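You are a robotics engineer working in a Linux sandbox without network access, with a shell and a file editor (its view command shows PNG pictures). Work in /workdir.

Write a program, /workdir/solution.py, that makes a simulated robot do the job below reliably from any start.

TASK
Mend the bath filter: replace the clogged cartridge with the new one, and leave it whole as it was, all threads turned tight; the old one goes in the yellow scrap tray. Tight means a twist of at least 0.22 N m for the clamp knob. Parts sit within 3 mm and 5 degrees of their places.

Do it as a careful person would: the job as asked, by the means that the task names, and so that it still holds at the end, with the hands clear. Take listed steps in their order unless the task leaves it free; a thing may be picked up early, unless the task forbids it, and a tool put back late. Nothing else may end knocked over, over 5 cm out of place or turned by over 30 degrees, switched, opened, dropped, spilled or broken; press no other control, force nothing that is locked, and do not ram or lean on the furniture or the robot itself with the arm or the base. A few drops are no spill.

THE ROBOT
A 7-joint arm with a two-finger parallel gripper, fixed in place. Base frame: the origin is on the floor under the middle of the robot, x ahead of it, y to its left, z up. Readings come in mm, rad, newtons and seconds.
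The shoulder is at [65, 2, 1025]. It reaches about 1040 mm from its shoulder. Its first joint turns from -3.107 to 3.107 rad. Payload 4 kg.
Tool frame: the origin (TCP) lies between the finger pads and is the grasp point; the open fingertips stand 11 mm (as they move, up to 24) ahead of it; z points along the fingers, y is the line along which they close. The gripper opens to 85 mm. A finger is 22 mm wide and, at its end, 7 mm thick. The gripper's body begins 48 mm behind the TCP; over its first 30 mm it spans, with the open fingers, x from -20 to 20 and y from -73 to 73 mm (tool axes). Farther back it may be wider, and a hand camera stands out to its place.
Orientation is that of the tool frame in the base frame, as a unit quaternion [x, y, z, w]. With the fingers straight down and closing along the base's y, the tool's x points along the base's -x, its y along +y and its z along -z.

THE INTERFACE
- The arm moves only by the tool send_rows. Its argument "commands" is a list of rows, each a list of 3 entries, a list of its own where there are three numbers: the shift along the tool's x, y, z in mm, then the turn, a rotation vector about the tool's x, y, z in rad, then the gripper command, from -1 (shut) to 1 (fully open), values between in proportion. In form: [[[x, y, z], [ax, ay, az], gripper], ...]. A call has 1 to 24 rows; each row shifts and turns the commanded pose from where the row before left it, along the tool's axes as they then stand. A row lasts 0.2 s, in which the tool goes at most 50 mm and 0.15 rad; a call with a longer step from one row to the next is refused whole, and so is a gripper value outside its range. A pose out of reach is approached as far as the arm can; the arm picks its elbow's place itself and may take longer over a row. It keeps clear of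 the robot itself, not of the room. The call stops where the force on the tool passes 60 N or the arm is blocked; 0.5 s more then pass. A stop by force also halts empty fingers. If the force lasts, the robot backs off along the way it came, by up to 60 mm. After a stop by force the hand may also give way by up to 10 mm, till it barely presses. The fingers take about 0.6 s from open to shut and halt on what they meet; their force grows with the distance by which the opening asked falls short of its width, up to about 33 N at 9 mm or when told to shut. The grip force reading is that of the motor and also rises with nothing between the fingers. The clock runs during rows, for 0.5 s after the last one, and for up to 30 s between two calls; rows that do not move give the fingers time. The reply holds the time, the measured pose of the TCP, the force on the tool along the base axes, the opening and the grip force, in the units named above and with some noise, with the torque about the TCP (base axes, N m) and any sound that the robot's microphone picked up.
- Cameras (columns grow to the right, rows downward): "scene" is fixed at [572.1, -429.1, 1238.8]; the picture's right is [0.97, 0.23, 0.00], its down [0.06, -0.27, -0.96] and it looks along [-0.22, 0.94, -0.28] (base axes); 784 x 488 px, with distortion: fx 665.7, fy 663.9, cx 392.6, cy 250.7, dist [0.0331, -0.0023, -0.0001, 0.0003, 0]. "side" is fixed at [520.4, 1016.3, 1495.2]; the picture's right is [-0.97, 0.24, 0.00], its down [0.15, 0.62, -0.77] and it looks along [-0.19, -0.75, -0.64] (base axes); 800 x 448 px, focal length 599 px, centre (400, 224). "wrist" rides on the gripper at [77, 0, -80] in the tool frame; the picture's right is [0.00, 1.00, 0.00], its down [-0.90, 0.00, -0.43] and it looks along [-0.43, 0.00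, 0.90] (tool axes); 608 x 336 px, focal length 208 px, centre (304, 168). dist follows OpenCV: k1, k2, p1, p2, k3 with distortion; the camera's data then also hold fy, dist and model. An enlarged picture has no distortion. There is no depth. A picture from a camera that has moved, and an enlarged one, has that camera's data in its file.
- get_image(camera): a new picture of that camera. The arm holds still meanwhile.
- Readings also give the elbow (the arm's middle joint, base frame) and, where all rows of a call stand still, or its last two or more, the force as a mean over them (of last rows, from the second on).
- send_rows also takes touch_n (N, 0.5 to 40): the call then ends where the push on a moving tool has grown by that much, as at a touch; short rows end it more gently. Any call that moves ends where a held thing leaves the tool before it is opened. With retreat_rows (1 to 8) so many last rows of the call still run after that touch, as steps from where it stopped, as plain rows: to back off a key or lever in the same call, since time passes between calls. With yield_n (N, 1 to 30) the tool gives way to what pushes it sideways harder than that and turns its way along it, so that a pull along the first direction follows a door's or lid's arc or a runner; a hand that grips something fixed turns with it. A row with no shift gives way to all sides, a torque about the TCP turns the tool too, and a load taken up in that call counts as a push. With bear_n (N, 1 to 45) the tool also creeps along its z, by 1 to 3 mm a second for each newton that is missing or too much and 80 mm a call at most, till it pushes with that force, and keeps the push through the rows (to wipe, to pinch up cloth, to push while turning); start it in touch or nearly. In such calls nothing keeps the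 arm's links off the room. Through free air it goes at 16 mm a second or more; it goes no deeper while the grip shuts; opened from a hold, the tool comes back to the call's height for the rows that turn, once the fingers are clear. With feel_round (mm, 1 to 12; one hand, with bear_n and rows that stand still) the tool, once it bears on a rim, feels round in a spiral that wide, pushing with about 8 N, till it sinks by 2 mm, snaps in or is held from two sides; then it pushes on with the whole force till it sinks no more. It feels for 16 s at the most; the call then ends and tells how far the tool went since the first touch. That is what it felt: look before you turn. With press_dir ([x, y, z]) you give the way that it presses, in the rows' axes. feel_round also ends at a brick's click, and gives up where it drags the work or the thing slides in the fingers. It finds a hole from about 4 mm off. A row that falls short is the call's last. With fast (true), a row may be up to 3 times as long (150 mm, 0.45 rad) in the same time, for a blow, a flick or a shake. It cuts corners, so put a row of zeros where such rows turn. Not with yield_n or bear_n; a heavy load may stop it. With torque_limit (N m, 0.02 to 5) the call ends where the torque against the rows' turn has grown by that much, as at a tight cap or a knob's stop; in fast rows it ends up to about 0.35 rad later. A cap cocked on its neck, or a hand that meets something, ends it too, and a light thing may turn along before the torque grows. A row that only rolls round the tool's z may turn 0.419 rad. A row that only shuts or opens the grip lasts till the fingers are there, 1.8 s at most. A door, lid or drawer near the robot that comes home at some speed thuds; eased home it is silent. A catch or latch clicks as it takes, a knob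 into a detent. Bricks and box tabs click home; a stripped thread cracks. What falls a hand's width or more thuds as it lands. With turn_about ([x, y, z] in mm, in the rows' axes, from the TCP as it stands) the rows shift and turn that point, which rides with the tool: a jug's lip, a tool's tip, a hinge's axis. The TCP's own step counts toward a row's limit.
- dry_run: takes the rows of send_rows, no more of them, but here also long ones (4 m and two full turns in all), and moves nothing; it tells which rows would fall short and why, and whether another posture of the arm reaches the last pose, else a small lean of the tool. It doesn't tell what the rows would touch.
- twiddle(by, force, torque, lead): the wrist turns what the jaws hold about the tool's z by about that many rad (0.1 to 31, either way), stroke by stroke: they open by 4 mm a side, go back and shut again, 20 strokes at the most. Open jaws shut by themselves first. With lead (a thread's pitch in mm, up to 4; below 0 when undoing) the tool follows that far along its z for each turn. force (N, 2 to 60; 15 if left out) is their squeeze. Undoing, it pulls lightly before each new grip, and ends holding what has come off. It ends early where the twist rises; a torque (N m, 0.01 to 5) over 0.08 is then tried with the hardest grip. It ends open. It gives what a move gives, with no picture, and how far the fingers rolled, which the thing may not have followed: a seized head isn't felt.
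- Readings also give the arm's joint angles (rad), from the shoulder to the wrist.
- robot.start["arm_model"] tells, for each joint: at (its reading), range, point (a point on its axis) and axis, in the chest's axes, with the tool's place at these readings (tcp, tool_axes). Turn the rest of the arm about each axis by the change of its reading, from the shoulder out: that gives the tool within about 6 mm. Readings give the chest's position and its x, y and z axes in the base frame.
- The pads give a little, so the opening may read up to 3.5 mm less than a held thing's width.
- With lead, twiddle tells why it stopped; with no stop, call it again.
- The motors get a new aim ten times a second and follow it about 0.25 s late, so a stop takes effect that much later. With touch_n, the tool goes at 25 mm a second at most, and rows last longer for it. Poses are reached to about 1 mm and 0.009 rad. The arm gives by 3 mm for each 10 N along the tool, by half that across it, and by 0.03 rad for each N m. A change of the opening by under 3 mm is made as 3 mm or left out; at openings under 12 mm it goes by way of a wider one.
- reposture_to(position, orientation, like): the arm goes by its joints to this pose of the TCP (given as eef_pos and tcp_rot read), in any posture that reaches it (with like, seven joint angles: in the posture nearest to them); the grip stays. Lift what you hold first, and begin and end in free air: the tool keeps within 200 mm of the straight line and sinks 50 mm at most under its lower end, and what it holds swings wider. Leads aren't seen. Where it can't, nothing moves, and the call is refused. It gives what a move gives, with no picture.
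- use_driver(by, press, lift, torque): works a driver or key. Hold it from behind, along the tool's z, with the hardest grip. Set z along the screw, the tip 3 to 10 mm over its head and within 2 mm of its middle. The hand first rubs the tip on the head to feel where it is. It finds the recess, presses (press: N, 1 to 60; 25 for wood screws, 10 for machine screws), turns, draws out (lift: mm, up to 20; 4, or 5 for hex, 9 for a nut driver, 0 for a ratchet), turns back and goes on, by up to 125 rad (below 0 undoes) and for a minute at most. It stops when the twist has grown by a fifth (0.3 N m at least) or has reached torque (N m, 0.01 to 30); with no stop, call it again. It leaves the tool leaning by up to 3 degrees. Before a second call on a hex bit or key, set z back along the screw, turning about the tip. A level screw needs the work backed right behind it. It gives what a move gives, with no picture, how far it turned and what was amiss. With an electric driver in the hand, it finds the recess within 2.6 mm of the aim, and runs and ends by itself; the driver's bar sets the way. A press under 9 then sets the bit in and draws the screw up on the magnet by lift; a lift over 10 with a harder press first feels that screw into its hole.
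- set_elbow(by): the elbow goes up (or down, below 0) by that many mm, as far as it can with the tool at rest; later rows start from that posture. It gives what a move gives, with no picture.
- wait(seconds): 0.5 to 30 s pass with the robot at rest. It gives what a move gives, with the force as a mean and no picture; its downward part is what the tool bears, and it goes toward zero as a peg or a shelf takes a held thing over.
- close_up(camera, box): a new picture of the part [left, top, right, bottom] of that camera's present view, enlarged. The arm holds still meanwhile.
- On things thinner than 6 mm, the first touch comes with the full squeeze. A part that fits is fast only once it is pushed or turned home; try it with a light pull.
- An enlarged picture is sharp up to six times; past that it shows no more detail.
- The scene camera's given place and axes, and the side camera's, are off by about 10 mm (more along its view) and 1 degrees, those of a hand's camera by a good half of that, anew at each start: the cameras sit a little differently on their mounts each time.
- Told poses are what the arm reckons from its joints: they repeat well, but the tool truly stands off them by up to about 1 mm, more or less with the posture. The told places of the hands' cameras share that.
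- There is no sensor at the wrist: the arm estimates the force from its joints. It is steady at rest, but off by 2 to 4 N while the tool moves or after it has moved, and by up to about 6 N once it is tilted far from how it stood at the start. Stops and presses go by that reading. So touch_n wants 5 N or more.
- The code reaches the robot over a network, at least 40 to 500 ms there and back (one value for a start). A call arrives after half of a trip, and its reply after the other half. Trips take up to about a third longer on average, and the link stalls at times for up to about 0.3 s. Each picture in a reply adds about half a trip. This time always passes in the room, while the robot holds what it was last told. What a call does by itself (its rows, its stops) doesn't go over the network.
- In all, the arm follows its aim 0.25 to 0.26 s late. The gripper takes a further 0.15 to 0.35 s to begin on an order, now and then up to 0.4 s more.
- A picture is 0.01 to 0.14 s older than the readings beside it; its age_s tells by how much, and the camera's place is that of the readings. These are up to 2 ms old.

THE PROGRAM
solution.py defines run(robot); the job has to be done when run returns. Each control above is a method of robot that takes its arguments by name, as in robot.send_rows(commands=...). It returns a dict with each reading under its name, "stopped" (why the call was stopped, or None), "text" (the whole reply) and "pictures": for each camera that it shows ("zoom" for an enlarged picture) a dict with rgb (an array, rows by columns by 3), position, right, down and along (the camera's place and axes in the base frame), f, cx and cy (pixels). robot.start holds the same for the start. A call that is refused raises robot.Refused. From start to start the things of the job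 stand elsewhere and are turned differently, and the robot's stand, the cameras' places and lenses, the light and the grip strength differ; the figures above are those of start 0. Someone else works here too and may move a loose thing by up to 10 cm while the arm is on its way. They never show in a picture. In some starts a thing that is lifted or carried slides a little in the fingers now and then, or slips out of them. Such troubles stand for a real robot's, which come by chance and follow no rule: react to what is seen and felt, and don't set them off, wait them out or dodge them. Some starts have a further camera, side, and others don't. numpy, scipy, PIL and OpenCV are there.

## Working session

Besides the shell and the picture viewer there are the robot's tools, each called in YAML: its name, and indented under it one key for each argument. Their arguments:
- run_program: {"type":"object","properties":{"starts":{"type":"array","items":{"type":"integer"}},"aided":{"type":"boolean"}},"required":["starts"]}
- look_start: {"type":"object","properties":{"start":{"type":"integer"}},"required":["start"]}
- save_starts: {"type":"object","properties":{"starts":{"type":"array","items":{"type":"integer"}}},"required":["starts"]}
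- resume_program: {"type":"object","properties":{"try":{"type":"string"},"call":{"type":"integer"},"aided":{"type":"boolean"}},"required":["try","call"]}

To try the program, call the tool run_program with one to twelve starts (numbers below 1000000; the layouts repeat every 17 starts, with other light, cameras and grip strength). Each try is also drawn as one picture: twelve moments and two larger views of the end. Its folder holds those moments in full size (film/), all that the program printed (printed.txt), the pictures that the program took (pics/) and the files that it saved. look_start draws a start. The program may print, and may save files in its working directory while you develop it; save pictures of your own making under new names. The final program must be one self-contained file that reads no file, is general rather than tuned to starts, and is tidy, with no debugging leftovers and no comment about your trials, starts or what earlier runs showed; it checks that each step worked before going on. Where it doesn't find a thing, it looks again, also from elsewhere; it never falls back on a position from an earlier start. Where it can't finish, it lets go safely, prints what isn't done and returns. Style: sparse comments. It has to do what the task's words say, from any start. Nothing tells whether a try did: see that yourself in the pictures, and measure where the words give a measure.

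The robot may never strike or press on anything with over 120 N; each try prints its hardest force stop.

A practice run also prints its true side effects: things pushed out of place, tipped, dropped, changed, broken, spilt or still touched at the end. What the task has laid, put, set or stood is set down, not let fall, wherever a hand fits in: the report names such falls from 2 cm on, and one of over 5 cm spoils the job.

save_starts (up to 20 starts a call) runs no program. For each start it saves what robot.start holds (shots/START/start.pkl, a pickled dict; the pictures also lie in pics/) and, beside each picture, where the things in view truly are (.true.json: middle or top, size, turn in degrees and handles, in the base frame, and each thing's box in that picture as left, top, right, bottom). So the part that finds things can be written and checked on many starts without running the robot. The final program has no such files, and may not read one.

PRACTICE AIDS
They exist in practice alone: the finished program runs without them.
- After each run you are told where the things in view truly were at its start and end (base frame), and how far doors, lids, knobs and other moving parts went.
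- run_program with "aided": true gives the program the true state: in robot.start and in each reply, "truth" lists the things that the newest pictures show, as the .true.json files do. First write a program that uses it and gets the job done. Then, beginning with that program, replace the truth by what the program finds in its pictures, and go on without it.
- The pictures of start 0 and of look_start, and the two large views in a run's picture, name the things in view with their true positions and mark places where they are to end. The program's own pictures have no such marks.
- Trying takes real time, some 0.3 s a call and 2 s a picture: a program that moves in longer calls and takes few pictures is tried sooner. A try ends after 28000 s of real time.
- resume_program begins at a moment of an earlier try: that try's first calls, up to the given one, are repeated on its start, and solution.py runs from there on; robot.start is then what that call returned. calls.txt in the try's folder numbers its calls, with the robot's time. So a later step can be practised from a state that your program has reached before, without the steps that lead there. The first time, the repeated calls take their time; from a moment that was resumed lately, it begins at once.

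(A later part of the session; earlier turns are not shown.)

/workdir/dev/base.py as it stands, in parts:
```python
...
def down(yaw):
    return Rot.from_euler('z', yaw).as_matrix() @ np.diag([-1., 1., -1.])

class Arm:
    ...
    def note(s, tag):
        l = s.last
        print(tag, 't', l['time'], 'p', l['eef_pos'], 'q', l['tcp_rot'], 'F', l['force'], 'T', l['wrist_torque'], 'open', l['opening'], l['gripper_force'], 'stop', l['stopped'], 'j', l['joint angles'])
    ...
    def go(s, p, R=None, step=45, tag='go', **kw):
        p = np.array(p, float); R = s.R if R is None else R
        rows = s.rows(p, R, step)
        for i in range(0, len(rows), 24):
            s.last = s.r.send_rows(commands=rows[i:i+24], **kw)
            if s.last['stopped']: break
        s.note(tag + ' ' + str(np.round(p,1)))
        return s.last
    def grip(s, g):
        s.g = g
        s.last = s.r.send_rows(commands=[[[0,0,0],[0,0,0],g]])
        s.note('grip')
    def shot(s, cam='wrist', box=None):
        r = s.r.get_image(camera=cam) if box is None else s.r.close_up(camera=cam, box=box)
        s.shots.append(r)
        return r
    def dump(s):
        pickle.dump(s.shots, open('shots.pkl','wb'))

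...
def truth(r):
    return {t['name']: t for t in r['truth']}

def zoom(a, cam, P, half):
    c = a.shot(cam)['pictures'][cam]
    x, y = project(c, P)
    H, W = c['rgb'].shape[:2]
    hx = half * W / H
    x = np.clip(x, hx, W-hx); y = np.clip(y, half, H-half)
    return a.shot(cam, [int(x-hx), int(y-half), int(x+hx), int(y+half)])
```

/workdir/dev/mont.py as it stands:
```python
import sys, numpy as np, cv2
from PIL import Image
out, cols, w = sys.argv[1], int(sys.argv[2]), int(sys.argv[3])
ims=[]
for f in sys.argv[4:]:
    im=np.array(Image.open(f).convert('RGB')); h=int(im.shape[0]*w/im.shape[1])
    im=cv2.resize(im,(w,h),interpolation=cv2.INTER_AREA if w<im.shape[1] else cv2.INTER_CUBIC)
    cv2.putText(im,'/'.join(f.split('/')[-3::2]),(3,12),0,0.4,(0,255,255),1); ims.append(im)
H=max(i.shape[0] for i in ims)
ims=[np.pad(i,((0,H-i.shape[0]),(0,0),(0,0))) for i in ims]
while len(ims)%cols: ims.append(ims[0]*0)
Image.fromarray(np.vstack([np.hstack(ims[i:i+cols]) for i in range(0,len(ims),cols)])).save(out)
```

```bash
cd /workdir; grep -v -e chest -e elbow runs/004_start0/printed.txt | head -40; python3 dev/mont.py /tmp/m.png 2 784 runs/004_start0/pics/*zoom.png $(ls runs/004_start0/pics/*wrist.png | sed -n '2p;$p')
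```

```text
go [495. 453. 991.] t 5.3 p [494.8, 453.3, 992.2] q [0.382, 0.924, 0.002, -0.001] F [-0.9, -0.1, 1.8] T [0.03, -0.14, 0.0] open 85.2 0.2 stop None j [0.841, 0.836, 0.115, 0.75, -0.089, 1.555, 1.595]
go [495. 453. 955.] t 6.5 p [495.0, 453.3, 954.1] q [0.386, 0.923, -0.002, 0.001] F [0.0, 0.4, 1.9] T [-0.07, -0.05, 0.02] open 85.2 0.1 stop None j [0.848, 0.852, 0.112, 0.841, -0.08, 1.456, 1.587]
go [495. 453. 955.] t 7.3 p [495.3, 453.1, 955.4] q [0.382, 0.924, 0.002, -0.001] F [-0.6, 0.5, 1.2] T [0.04, -0.08, 0.13] open 85.2 0.1 stop None j [0.841, 0.846, 0.106, 0.848, -0.084, 1.449, 1.597]
grip t 8.7 p [495.1, 453.0, 955.1] q [0.382, 0.924, 0.001, -0.001] F [-0.6, 0.6, 1.3] T [0.03, -0.07, 0.12] open 55.2 0.1 stop None j [0.841, 0.846, 0.106, 0.848, -0.084, 1.449, 1.597]
time: 80.5
eef_pos: [494.3, 453.4, 959.9]
tcp_rot: [0.624, 0.782, 0.003, -0.003]
force: [0.7, -0.9, 1.2]
mean force: [0.63, -0.87, 1.2]
wrist_torque: [0.07, 0.21, 0.17]
opening: 62.0
gripper_force: 0.2
joint angles: [0.744, 0.85, -0.155, 0.84, 0.11, 1.454, 0.935]
fingers rolled: -12.008
strokes: 5
{'name': 'clamp knob', 'centre': [495.0, 453.0, 943.0], 'size': [42.0, 42.0, 26.0], 'yaw': -78.0, 'tilt': 0, 'foot_top_z': [930.0, 956.0]}
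time: 154.9
eef_pos: [494.3, 453.4, 963.7]
tcp_rot: [0.816, 0.578, 0.0, -0.004]
force: [-0.3, 0.6, 0.2]
mean force: [-0.29, 0.62, 0.12]
wrist_torque: [-0.01, -0.17, 0.1]
opening: 62.0
gripper_force: 0.1
joint angles: [0.75, 0.85, -0.136, 0.822, 0.093, 1.473, 0.382]
fingers rolled: -12.008
strokes: 6
{'name': 'clamp knob', 'centre': [495.0, 453.0, 946.0], 'size': [42.0, 42.0, 26.0], 'yaw': -111.0, 'tilt': 0, 'foot_top_z': [933.0, 959.0]}
time: 217.0
eef_pos: [494.6, 454.0, 967.0]
tcp_rot: [-0.329, 0.944, 0.001, 0.0]
force: [0.6, -0.3, 1.4]
mean force: [0.55, -0.27, 1.4]
wrist_torque: [0.05, 0.05, 0.18]
opening: 62.0
gripper_force: 0.1
joint angles: [0.592, 0.918, -0.641, 0.799, 0.494, 1.536, 2.777]
fingers rolled: -12.008
strokes: 5
{'name': 'clamp knob', 'centre': [495.0, 453.0, 948.0], 'size': [42.0, 42.0, 26.0], 'yaw': -143.0, 'tilt': 0, 'foot_top_z': [935.0, 961.0]}
```

View /tmp/m.png

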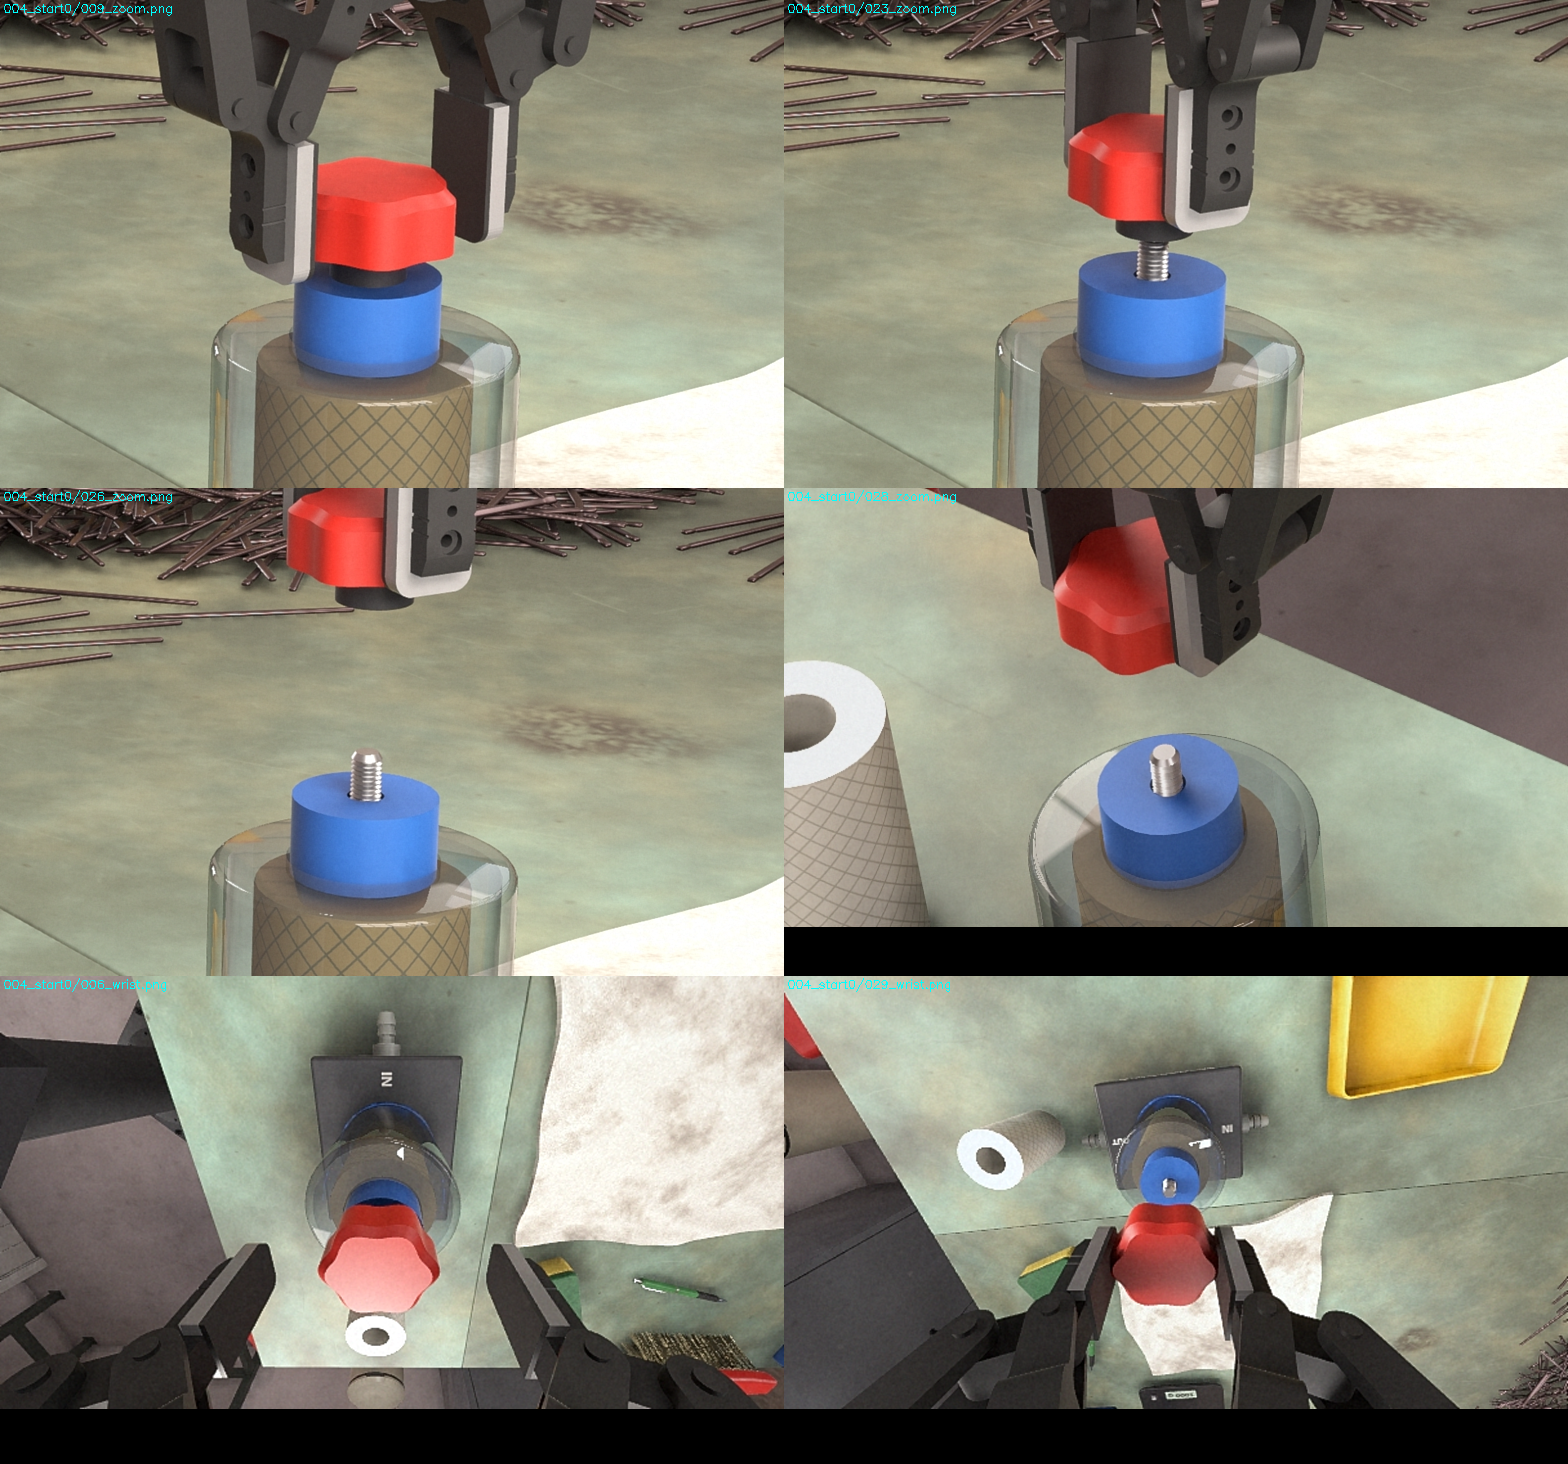

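```bash
cd /workdir; cat >> dev/base.py <<'E'

def tilted(az, tilt):
    # camera on the far side, fingers leaning outward
    return Rot.from_euler('z', az).as_matrix() @ Rot.from_euler('y', -tilt).as_matrix() @ down(np.pi)
E
cat > dev/e1.py <<'E'
def run(robot):
    a = Arm(robot); a.g=-1
    k = np.array([495,453,941.])
    az = np.arctan2(k[1], k[0]-65)
    for i in range(3):
        a.last = robot.send_rows(commands=[[[0,0,0],[0,0,0],-1]]); a.note('zero')
    for d in (0.3,0.3,0.3,-0.3,-0.3,-0.3,1,1,-1,-1):
        a.last = robot.send_rows(commands=[[[0,0,d],[0,0,0],-1]]); a.note('dz %s'%d)
    for d in (0.3,0.3,0.3,-0.3,-0.3,-0.3,1,1,-1,-1):
        a.last = robot.send_rows(commands=[[[d,0,0],[0,0,0],-1]]); a.note('dx %s'%d)
    a.last = robot.wait(seconds=1); a.note('wait')
    spot = np.array([395,420,0.])
    R = down(-np.pi/4)
    a.go(a.p, R)
    spot = np.array([480,  350,0.])
    spot = np.array([335,440,0.])+[25,25,0]
    a.go(spot+[0,0,1012], R)
    a.shot()
    a.go(spot+[0,0,810], R)
    a.go(spot+[0,0,780], R, touch_n=6)
    print(a.last['text'])
    print(truth(a.shot()).get('clamp knob'))
    a.grip(0.4)
    a.go(spot+[0,0,850], R)
    print(truth(a.shot()).get('clamp knob'))
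    a.go(spot+[0,0,1012], R)
    R = tilted(az, 0.15)
    a.go(k+[0,0,70], R)
    a.go(k+[0,0,20], R)
    zoom(a,'wrist',k-[0,0,13],45)
    a.go(k+[0,0,-10], R, step=10)
    a.go(k+[0,0,-10], R, step=10)
    a.grip(-1)
    a.shot()
    zoom(a,'scene', k-[0,0,20], 45)
    a.go(k+[0,0,20], R, step=10)
    zoom(a,'scene', k-[0,0,60], 70)
    a.go(k+[0,0,100], R, step=20)
    zoom(a,'scene', k+[0,0,30], 70)
    a.go(k+[0,0,150], R, step=20)
    zoom(a,'scene', k+[0,0,70], 70)
    print(truth(a.shot()).get('filter bowl'))
    a.dump()
E
cat dev/base.py dev/e1.py > solution.py; cat runs/004_start0/calls.txt | tail -8
```

```text
17 237.2 s get_image
18 237.4 s close_up
19 239.0 s send_rows
20 239.1 s get_image
21 239.3 s close_up
22 239.5 s get_image
23 239.7 s close_up
24 239.9 s get_image
```

resume_program:
  try: "004_start0"
  call: 19
  aided: true

```text
start 0: the program ran to its end; ended at 288 s after 54 calls; force stops 0; side effects: bf bowl is still touched; picture: runs/005_start0/film.png
truly, at the start (base frame, mm): new cartridge middle [600.0, 332.0, 810.0], turned 74.0 degrees; filter bowl middle [495.0, 453.0, 862.0], turned -45.0 degrees; clamp knob middle [495.0, 453.0, 941.0], turned -45.0 degrees; clogged cartridge middle [495.0, 453.0, 854.0], turned -45.0 degrees; yellow scrap tray top [258.0, 563.0, 764.0], turned -41.0 degrees
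truly, at the end (base frame, mm): new cartridge middle [600.0, 332.0, 810.0], turned 74.0 degrees; filter bowl middle [496.0, 451.0, 1017.0], turned -45.0 degrees; clamp knob middle [361.0, 465.0, 773.0], turned -47.0 degrees; clogged cartridge middle [495.0, 453.0, 854.0], turned -45.0 degrees; yellow scrap tray top [258.0, 563.0, 764.0], turned -41.0 degrees; filter base middle [495.0, 453.0, 850.0], turned -45.0 degrees; yellow scrap tray middle [258.0, 563.0, 777.0], turned -41.0 degrees; sponge middle [778.0, 453.0, 776.0]; stained cotton rag middle [677.0, 697.0, 763.0], its own corners [[432.0, 668.0, 767.0], [690.0, 468.0, 764.0], [900.0, 718.0, 765.0], [642.0, 918.0, 763.0]], 100% lying open
 786.0]}
grip t 268.9 p [359.9, 466.1, 792.2] q [0.384, 0.924, 0.002, -0.001] F [0.0, -0.1, 2.9] T [0.15, -0.03, 0.09] open 60.0 0.0 stop None j [0.791, 0.883, -0.37, 1.421, 0.36, 0.902, 1.093]
go [360. 465. 850.] t 269.9 p [360.5, 464.4, 850.6] q [0.383, 0.924, 0.001, -0.001] F [-0.4, -1.4, -0.7] T [0.22, -0.04, -0.11] open 60.0 0.1 stop None j [0.773, 0.801, -0.403, 1.375, 0.33, 1.031, 1.119]
{'name': 'clamp knob', 'centre': [361.0, 465.0, 773.0], 'size': [42.0, 42.0, 26.0], 'yaw': -47.0, 'tilt': 0, 'foot_top_z': [760.0, 786.0]}
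go [ 360.  465. 1012.] t 272.3 p [360.1, 466.3, 1010.1] q [0.382, 0.924, -0.003, 0.001] F [-0.3, -0.1, 1.5] T [0.12, -0.1, 0.11] open 60.0 0.0 stop None j [0.782, 0.665, -0.447, 1.086, 0.274, 1.45, 1.178]
go [ 495.  453. 1011.] t 276.1 p [495.3, 453.1, 1011.2] q [0.916, 0.394, 0.069, -0.029] F [0.0, -1.0, 1.5] T [0.09, 0.04, 0.0] open 60.0 0.0 stop None j [0.761, 0.698, -0.096, 0.972, 0.068, 1.325, -0.03]
go [495. 453. 961.] t 277.1 p [495.0, 453.2, 962.0] q [0.916, 0.393, 0.07, -0.028] F [0.3, -1.4, 1.7] T [0.11, 0.1, 0.12] open 60.0 0.1 stop None j [0.759, 0.723, -0.096, 1.087, 0.073, 1.185, -0.037]
go [495. 453. 931.] t 279.0 p [494.4, 452.9, 932.2] q [0.916, 0.394, 0.067, -0.031] F [-0.2, -1.5, 4.5] T [0.11, -0.09, 0.05] open 60.0 1.4 stop None j [0.754, 0.742, -0.099, 1.147, 0.073, 1.107, -0.037]
go [495. 453. 931.] t 279.8 p [494.5, 453.0, 932.2] q [0.916, 0.394, 0.068, -0.03] F [-1.9, -2.6, 6.2] T [0.14, 0.01, 0.05] open 60.4 0.8 stop None j [0.754, 0.744, -0.098, 1.145, 0.073, 1.108, -0.037]
grip t 282.0 p [494.5, 454.1, 936.3] q [0.916, 0.394, 0.072, -0.033] F [-1.5, -2.2, 10.3] T [0.27, 0.06, -0.01] open 38.0 32.9 stop None j [0.754, 0.735, -0.099, 1.15, 0.073, 1.1, -0.037]
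go [495. 453. 961.] t 283.8 p [494.8, 453.1, 953.0] q [0.917, 0.393, 0.067, -0.029] F [-0.6, 1.6, -0.4] T [0.19, -0.1, -0.11] open 38.0 32.7 stop None j [0.756, 0.731, -0.098, 1.1, 0.072, 1.169, -0.038]
go [ 495.  453. 1041.] t 285.8 p [495.2, 452.8, 1041.4] q [0.917, 0.393, 0.065, -0.027] F [0.9, -0.7, -0.3] T [0.1, 0.18, 0.09] open 38.0 32.8 stop None j [0.763, 0.7, -0.099, 0.871, 0.068, 1.429, -0.028]
go [ 495.  453. 1091.] t 287.4 p [495.8, 453.1, 1090.5] q [0.917, 0.393, 0.066, -0.028] F [0.0, -0.7, -1.1] T [0.16, -0.11, -0.02] open 38.0 33.1 stop None j [0.77, 0.712, -0.096, 0.693, 0.068, 1.593, -0.021]
{'name': 'filter bowl', 'centre': [496.0, 451.0, 1017.0], 'size': [80.0, 80.0, 132.0], 'yaw': -45.0, 'tilt': 0, 'foot_top_z': [951.0, 1083.0]}
```

```bash
cd /workdir; grep -v -e chest -e elbow runs/005_start0/printed.txt | cut -c1-150| head -45; python3 dev/mont.py /tmp/m.png 2 784 runs/005_start0/pics/*zoom.png $(ls runs/005_start0/pics/*wrist.png | sed -n '$p')
```

```text
zero t 239.8 p [494.1, 453.5, 1013.0] q [-0.329, 0.944, 0.001, 0.003] F [-0.2, -0.5, 1.0] T [0.19, -0.04, 0.16] open 42.0 32.6 stop None j [0.621, 0.9
zero t 240.7 p [494.1, 453.5, 1012.9] q [-0.329, 0.944, 0.001, 0.003] F [-0.2, -0.6, 0.9] T [0.2, -0.04, 0.17] open 42.0 32.8 stop None j [0.621, 0.90
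zero t 241.5 p [494.1, 453.6, 1013.0] q [-0.329, 0.944, 0.001, 0.003] F [-0.3, -0.6, 0.8] T [0.2, -0.04, 0.18] open 42.0 32.7 stop None j [0.621, 0.90
dz 0.3 t 242.3 p [494.1, 453.6, 1013.0] q [-0.329, 0.944, 0.001, 0.003] F [-0.2, -0.5, 0.8] T [0.18, -0.03, 0.17] open 42.0 33.4 stop None j [0.621, 0
dz 0.3 t 243.1 p [494.2, 453.6, 1011.8] q [-0.329, 0.944, 0.001, 0.003] F [0.0, -0.6, 1.0] T [0.12, -0.01, 0.18] open 42.0 32.5 stop None j [0.62, 0.9
dz 0.3 t 243.9 p [494.2, 453.7, 1011.9] q [-0.329, 0.944, 0.001, 0.003] F [0.0, -0.6, 1.1] T [0.11, 0.0, 0.19] open 42.0 32.8 stop None j [0.62, 0.901
dz -0.3 t 244.8 p [494.2, 453.7, 1011.9] q [-0.329, 0.944, 0.001, 0.003] F [0.0, -0.5, 1.1] T [0.11, 0.0, 0.18] open 42.0 33.5 stop None j [0.62, 0.90
dz -0.3 t 245.6 p [494.2, 453.7, 1011.9] q [-0.329, 0.944, 0.001, 0.003] F [0.0, -0.6, 0.9] T [0.12, -0.01, 0.18] open 42.0 32.6 stop None j [0.62, 0.
dz -0.3 t 246.4 p [494.0, 453.6, 1012.8] q [-0.329, 0.944, 0.001, 0.003] F [-0.4, 0.3, 0.2] T [0.1, -0.12, 0.08] open 42.0 32.6 stop None j [0.621, 0.
dz 1 t 247.3 p [494.1, 453.5, 1011.8] q [-0.329, 0.944, 0.001, 0.003] F [-0.5, 0.0, 0.1] T [0.08, -0.12, 0.1] open 42.0 32.9 stop None j [0.62, 0.901,
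dz 1 t 248.1 p [494.3, 453.6, 1010.4] q [-0.329, 0.944, 0.001, 0.003] F [-0.6, 0.3, 0.5] T [0.01, -0.05, 0.06] open 42.0 32.5 stop None j [0.62, 0.901
dz -1 t 248.9 p [494.2, 453.8, 1011.6] q [-0.329, 0.944, 0.001, 0.003] F [-0.9, 0.2, 0.0] T [-0.01, -0.12, 0.12] open 42.0 32.4 stop None j [0.62, 0.9
dz -1 t 249.7 p [494.2, 453.7, 1012.5] q [-0.329, 0.944, 0.001, 0.003] F [-0.2, -0.3, 0.2] T [0.07, 0.05, 0.1] open 42.0 33.2 stop None j [0.621, 0.90
dx 0.3 t 250.6 p [494.2, 453.7, 1012.3] q [-0.329, 0.944, 0.001, 0.003] F [-0.3, -0.3, 0.2] T [0.08, 0.03, 0.11] open 42.0 32.4 stop None j [0.621, 0.
dx 0.3 t 251.4 p [494.2, 453.7, 1012.4] q [-0.329, 0.944, 0.001, 0.003] F [-0.2, -0.4, 0.2] T [0.08, 0.04, 0.1] open 42.0 32.9 stop None j [0.621, 0.9
dx 0.3 t 252.2 p [493.2, 453.2, 1012.4] q [-0.329, 0.944, 0.001, 0.003] F [-0.2, -0.7, 0.4] T [0.13, -0.01, 0.15] open 42.0 32.7 stop None j [0.62, 0.
dx -0.3 t 253.0 p [493.1, 453.3, 1012.1] q [-0.329, 0.944, 0.001, 0.003] F [-0.2, -0.8, 0.4] T [0.13, -0.01, 0.15] open 42.0 32.8 stop None j [0.62, 0
dx -0.3 t 253.9 p [493.7, 453.6, 1012.6] q [-0.329, 0.944, 0.001, 0.002] F [0.0, -0.9, 0.4] T [0.17, 0.01, 0.15] open 42.0 32.7 stop None j [0.621, 0.
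dx -0.3 t 254.7 p [494.0, 453.5, 1013.2] q [-0.329, 0.944, 0.001, 0.003] F [0.2, -0.9, 1.1] T [0.16, 0.01, 0.12] open 42.0 32.4 stop None j [0.621, 0.
dx 1 t 255.5 p [492.9, 453.4, 1013.0] q [-0.329, 0.944, 0.001, 0.003] F [0.1, -0.5, 0.7] T [0.27, 0.0, 0.02] open 42.0 32.5 stop None j [0.62, 0.897, 
dx 1 t 256.5 p [492.5, 452.7, 1012.7] q [-0.329, 0.944, 0.001, 0.003] F [-0.2, -0.9, 0.8] T [0.17, -0.02, 0.15] open 42.0 32.4 stop None j [0.616, 0.8
dx -1 t 257.3 p [493.4, 453.0, 1012.2] q [-0.329, 0.944, 0.001, 0.003] F [0.4, -1.2, 1.0] T [0.27, -0.01, 0.11] open 42.0 32.5 stop None j [0.618, 0.8
dx -1 t 258.1 p [494.1, 454.2, 1012.6] q [-0.329, 0.944, 0.001, 0.003] F [0.5, -1.3, 1.5] T [0.21, 0.1, 0.03] open 42.0 32.6 stop None j [0.623, 0.902
wait t 259.7 p [494.1, 454.1, 1013.0] q [-0.329, 0.944, 0.001, 0.003] F [0.4, -1.5, 1.7] T [0.25, 0.08, 0.03] open 42.0 32.6 stop None j [0.623, 0.902
go [ 494.1  454.1 1013. ] t 262.7 p [493.9, 454.2, 1012.7] q [0.38, 0.925, 0.0, 0.0] F [-1.3, -0.4, 0.2] T [0.16, -0.13, 0.04] open 42.0 32.6 stop Non
go [ 360.  465. 1012.] t 263.9 p [359.9, 464.3, 1012.9] q [0.383, 0.924, 0.0, 0.002] F [0.5, -0.4, 0.4] T [0.2, 0.07, 0.12] open 42.0 33.0 stop None j
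go [360. 465. 810.] t 265.7 p [359.1, 466.5, 809.7] q [0.384, 0.924, 0.002, -0.001] F [-0.5, -0.3, 0.4] T [0.12, -0.15, -0.05] open 42.0 32.7 stop Non
go [360. 465. 780.] t 267.5 p [359.9, 466.1, 792.2] q [0.384, 0.924, 0.002, -0.001] F [-0.3, -0.1, 3.5] T [0.16, -0.05, 0.1] open 42.0 33.1 stop stopp
time: 267.5
eef_pos: [359.9, 466.1, 792.2]
tcp_rot: [0.384, 0.924, 0.002, -0.001]
force: [-0.3, -0.1, 3.5]
wrist_torque: [0.16, -0.05, 0.1]
opening: 42.0
gripper_force: 33.1
joint angles: [0.791, 0.883, -0.37, 1.421, 0.36, 0.902, 1.093]
joints allow a turn about the tool's z of: [5.061, -2.443]
stopped in row 1: the force on the tool changed by as much as was asked; the commanded pose now lies on the row's line, as far along as the tool got
{'name': 'clamp knob', 'centre': [361.0, 465.0, 773.0], 'size': [42.0, 42.0, 26.0], 'yaw': -47.0, 'tilt': 0, 'foot_top_z': [760.0, 786.0]}
grip t 268.9 p [359.9, 466.1, 792.2] q [0.384, 0.924, 0.002, -0.001] F [0.0, -0.1, 2.9] T [0.15, -0.03, 0.09] open 60.0 0.0 stop None j [0.791, 0.883,
go [360. 465. 850.] t 269.9 p [360.5, 464.4, 850.6] q [0.383, 0.924, 0.001, -0.001] F [-0.4, -1.4, -0.7] T [0.22, -0.04, -0.11] open 60.0 0.1 stop Non
{'name': 'clamp knob', 'centre': [361.0, 465.0, 773.0], 'size': [42.0, 42.0, 26.0], 'yaw': -47.0, 'tilt': 0, 'foot_top_z': [760.0, 786.0]}
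go [ 360.  465. 1012.] t 272.3 p [360.1, 466.3, 1010.1] q [0.382, 0.924, -0.003, 0.001] F [-0.3, -0.1, 1.5] T [0.12, -0.1, 0.11] open 60.0 0.0 stop No
go [ 495.  453. 1011.] t 276.1 p [495.3, 453.1, 1011.2] q [0.916, 0.394, 0.069, -0.029] F [0.0, -1.0, 1.5] T [0.09, 0.04, 0.0] open 60.0 0.0 stop None
go [495. 453. 961.] t 277.1 p [495.0, 453.2, 962.0] q [0.916, 0.393, 0.07, -0.028] F [0.3, -1.4, 1.7] T [0.11, 0.1, 0.12] open 60.0 0.1 stop None j [0
```

View /tmp/m.png

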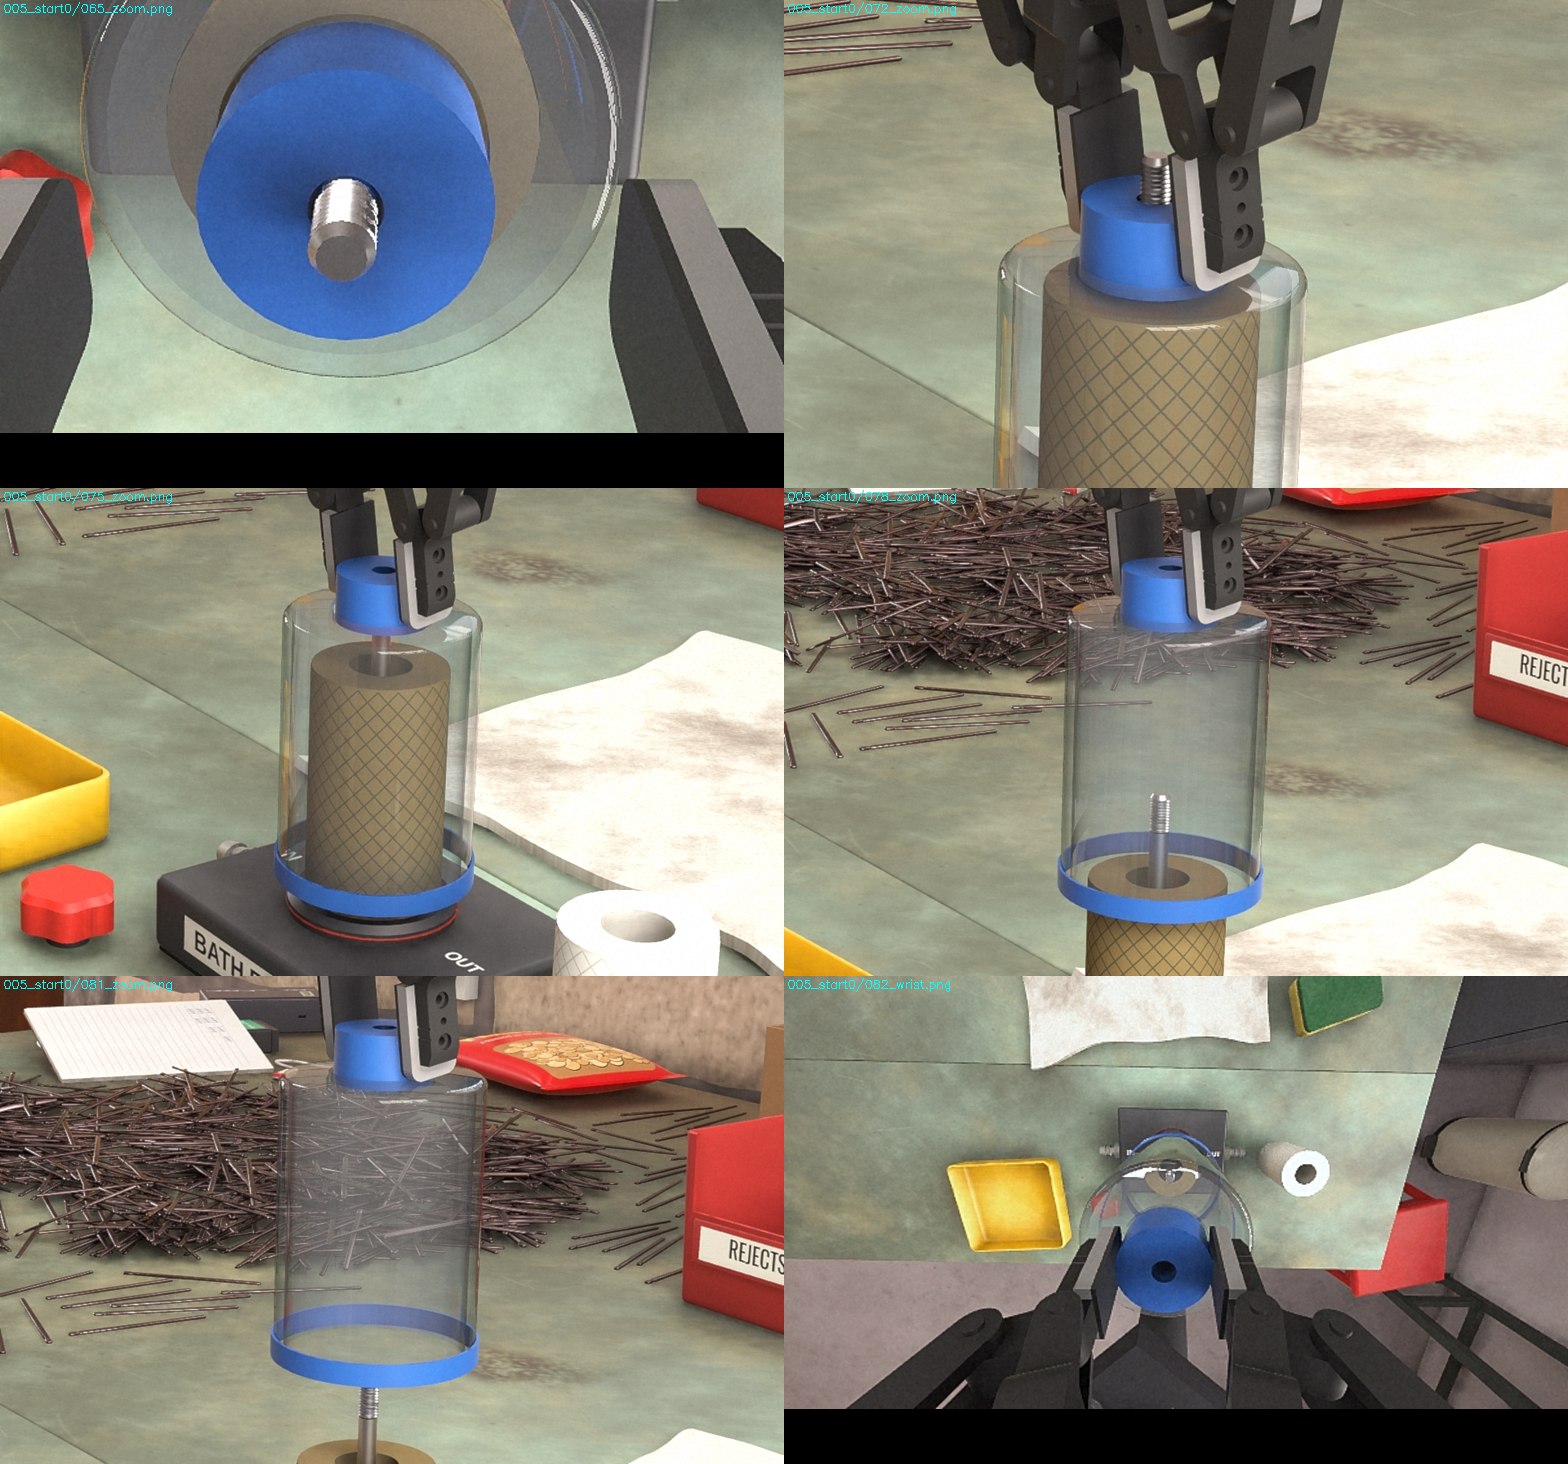

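```bash
cd /workdir; cat > dev/e1.py <<'E'
def run(robot):
    a = Arm(robot); a.g=-1
    k = np.array([495,453,941.])
    az = np.arctan2(k[1], k[0]-65)
    R = tilted(az, 0.15)
    spot = np.array([400,590,0.])
    a.go(spot+[0,0,1091], R)
    zoom(a,'wrist', a.p+[0,0,-30], 90)
    a.go(spot+[0,0,915], R)
    a.go(spot+[0,0,890], R, touch_n=6)
    print(truth(a.shot()).get('filter bowl'))
    a.grip(0.4)
    a.go(spot+[0,0,1000], R)
    print(truth(a.shot()).get('filter bowl'))
    a.grip(1)
    a.go(k+[0,0,60], R)
    zoom(a,'wrist', k-[0,0,37], 60)
    a.go(k+[0,0,-32], R, step=20)
    a.go(k+[0,0,-32], R, step=20)
    a.grip(-1)
    a.shot()
    zoom(a,'scene', k-[0,0,40], 60)
    a.go(k+[0,0,0], R, step=10)
    zoom(a,'scene', k-[0,0,100], 50)
    a.go(k+[0,0,120], R, step=20)
    print(truth(a.shot()).get('clogged cartridge'))
    tray = np.array([258,563,0.])
    a.go(tray+[0,0,1061], R)
    a.go(tray+[0,0,885], R)
    a.go(tray+[0,0,855], R, touch_n=6)
    print(truth(a.shot()).get('clogged cartridge'))
    a.grip(1)
    a.go(tray+[0,0,1000], R)
    a.go(k+[0,0,60], R)
    zoom(a,'wrist', k-[0,0,120], 40)
    zoom(a,'scene', k-[0,0,130], 42)
    zoom(a,'side', k-[0,0,130], 42)
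    a.dump()
E
cat dev/base.py dev/e1.py > solution.py; cat runs/005_start0/calls.txt | tail -4
```

```text
70 287.4 s send_rows
71 287.5 s get_image
72 287.7 s close_up
73 287.9 s get_image
```

resume_program:
  try: "005_start0"
  call: 70
  aided: true

```text
start 0: the program ran to its end; ended at 323 s after 37 calls; force stops 0; side effects: none; picture: runs/006_start0/film.png
truly, at the start (base frame, mm): new cartridge middle [600.0, 332.0, 810.0], turned 74.0 degrees; filter bowl middle [495.0, 453.0, 862.0], turned -45.0 degrees; clamp knob middle [495.0, 453.0, 941.0], turned -45.0 degrees; clogged cartridge middle [495.0, 453.0, 854.0], turned -45.0 degrees; yellow scrap tray top [258.0, 563.0, 764.0], turned -41.0 degrees
truly, at the end (base frame, mm): new cartridge middle [600.0, 332.0, 810.0], turned 74.0 degrees; filter bowl middle [401.0, 588.0, 826.0], turned -45.0 degrees; clamp knob middle [361.0, 465.0, 773.0], turned -47.0 degrees; clogged cartridge middle [259.0, 563.0, 814.0], turned -45.0 degrees; yellow scrap tray top [259.0, 563.0, 764.0], turned -41.0 degrees; filter base middle [495.0, 453.0, 850.0], turned -45.0 degrees; yellow scrap tray middle [259.0, 563.0, 777.0], turned -41.0 degrees; sponge middle [778.0, 453.0, 776.0]; stained cotton rag middle [677.0, 697.0, 763.0], its own corners [[432.0, 668.0, 767.0], [690.0, 468.0, 764.0], [900.0, 718.0, 765.0], [642.0, 918.0, 763.0]], 100% lying open
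 j [0.756, 0.763, -0.098, 1.185, 0.086, 1.049, -0.056]
go [495. 453. 909.] t 303.1 p [495.2, 452.8, 909.1] q [0.916, 0.393, 0.07, -0.032] F [-0.8, -0.2, 2.8] T [0.01, -0.18, -0.1] open 85.2 0.0 stop None j [0.749, 0.761, -0.105, 1.19, 0.08, 1.04, -0.044]
grip t 305.0 p [494.9, 453.1, 909.4] q [0.916, 0.393, 0.07, -0.032] F [-1.1, 0.1, 4.6] T [0.04, -0.16, -0.07] open 56.0 32.9 stop None j [0.749, 0.759, -0.105, 1.19, 0.08, 1.04, -0.045]
go [495. 453. 941.] t 307.1 p [495.5, 453.3, 940.8] q [0.916, 0.394, 0.068, -0.028] F [-0.6, -0.9, 0.0] T [0.18, -0.2, 0.05] open 56.0 32.5 stop None j [0.754, 0.738, -0.105, 1.126, 0.082, 1.133, -0.044]
go [ 495.  453. 1061.] t 309.5 p [494.9, 452.5, 1060.3] q [0.916, 0.394, 0.068, -0.028] F [0.2, -0.2, 1.0] T [-0.04, 0.04, -0.01] open 56.0 32.8 stop None j [0.761, 0.696, -0.106, 0.82, 0.075, 1.48, -0.028]
{'name': 'clogged cartridge', 'centre': [496.0, 451.0, 1005.0], 'size': [56.0, 56.0, 100.0], 'yaw': -45.0, 'tilt': 0, 'foot_top_z': [955.0, 1055.0]}
go [ 258.  563. 1061.] t 312.4 p [259.3, 562.8, 1061.7] q [0.916, 0.393, 0.068, -0.032] F [-0.3, -1.1, 1.2] T [0.15, -0.01, 0.03] open 56.0 32.4 stop None j [1.204, 0.613, -0.119, 0.967, 0.134, 1.429, -0.496]
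go [258. 563. 885.] t 314.6 p [257.5, 563.9, 885.8] q [0.915, 0.396, 0.07, -0.029] F [0.1, -1.0, 0.2] T [0.21, -0.04, -0.03] open 56.0 32.8 stop None j [1.208, 0.728, -0.105, 1.337, 0.171, 0.951, -0.557]
go [258. 563. 855.] t 316.3 p [257.5, 563.7, 869.5] q [0.917, 0.392, 0.07, -0.03] F [0.9, -0.1, 2.1] T [0.16, 0.12, 0.07] open 56.0 32.5 stop stopped in row 1: the force on the tool changed by as much as was asked; the commanded pose now lies on the row's line, as far along as the tool got j [1.211, 0.745, -0.099, 1.36, 0.173, 0.909, -0.571]
{'name': 'clogged cartridge', 'centre': [259.0, 563.0, 814.0], 'size': [56.0, 56.0, 100.0], 'yaw': -45.0, 'tilt': 0, 'foot_top_z': [764.0, 864.0]}
grip t 317.7 p [257.6, 563.7, 869.5] q [0.917, 0.392, 0.07, -0.03] F [0.8, -0.3, 2.4] T [0.13, 0.12, 0.08] open 85.2 0.0 stop None j [1.211, 0.745, -0.099, 1.36, 0.173, 0.909, -0.569]
go [ 258.  563. 1000.] t 319.7 p [258.7, 562.9, 999.2] q [0.917, 0.393, 0.068, -0.03] F [-0.1, 0.1, 2.3] T [-0.01, 0.02, 0.05] open 85.2 0.0 stop None j [1.201, 0.632, -0.12, 1.136, 0.145, 1.248, -0.52]
go [ 495.  453. 1001.] t 322.2 p [494.1, 453.8, 1001.2] q [0.916, 0.394, 0.068, -0.029] F [-0.8, -0.5, 1.5] T [0.09, -0.14, 0.05] open 85.2 0.0 stop None j [0.747, 0.705, -0.129, 0.995, 0.091, 1.299, -0.044]
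```

```bash
cd /workdir; grep -v -e chest -e elbow runs/006_start0/printed.txt | cut -c1-150| head -8; python3 dev/mont.py /tmp/m.png 2 784 runs/006_start0/pics/*zoom.png $(ls runs/006_start0/pics/*wrist.png | sed -n '$p')
```

```text
go [ 400.  590. 1091.] t 289.1 p [399.7, 589.1, 1091.8] q [0.915, 0.395, 0.073, -0.031] F [-1.3, -1.5, -0.7] T [0.26, -0.16, 0.06] open 38.0 33.5 stop
go [400. 590. 915.] t 291.4 p [399.4, 589.1, 915.3] q [0.915, 0.395, 0.068, -0.031] F [-0.2, -0.8, -0.5] T [0.15, -0.12, 0.12] open 38.0 32.5 stop Non
go [400. 590. 890.] t 293.1 p [400.2, 590.9, 900.4] q [0.917, 0.392, 0.072, -0.031] F [0.8, -1.6, 0.9] T [0.2, 0.0, 0.12] open 38.0 33.0 stop stopped 
{'name': 'filter bowl', 'centre': [401.0, 589.0, 826.0], 'size': [80.0, 80.0, 132.0], 'yaw': -45.0, 'tilt': 0, 'foot_top_z': [760.0, 892.0]}
grip t 294.7 p [400.4, 590.7, 900.7] q [0.917, 0.392, 0.069, -0.029] F [-0.2, 0.0, 2.6] T [0.06, -0.07, 0.17] open 59.2 0.1 stop None j [1.035, 0.911,
go [ 400.  590. 1000.] t 296.7 p [400.3, 590.1, 998.3] q [0.917, 0.392, 0.069, -0.029] F [-1.3, -1.2, 1.8] T [0.29, -0.17, 0.1] open 59.2 0.0 stop Non
{'name': 'filter bowl', 'centre': [401.0, 588.0, 826.0], 'size': [80.0, 80.0, 132.0], 'yaw': -45.0, 'tilt': 0, 'foot_top_z': [760.0, 892.0]}
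grip t 298.1 p [400.3, 590.3, 999.6] q [0.915, 0.396, 0.069, -0.029] F [-1.5, -1.1, 1.5] T [0.22, -0.24, 0.03] open 85.2 0.0 stop None j [1.04, 0.874,
```

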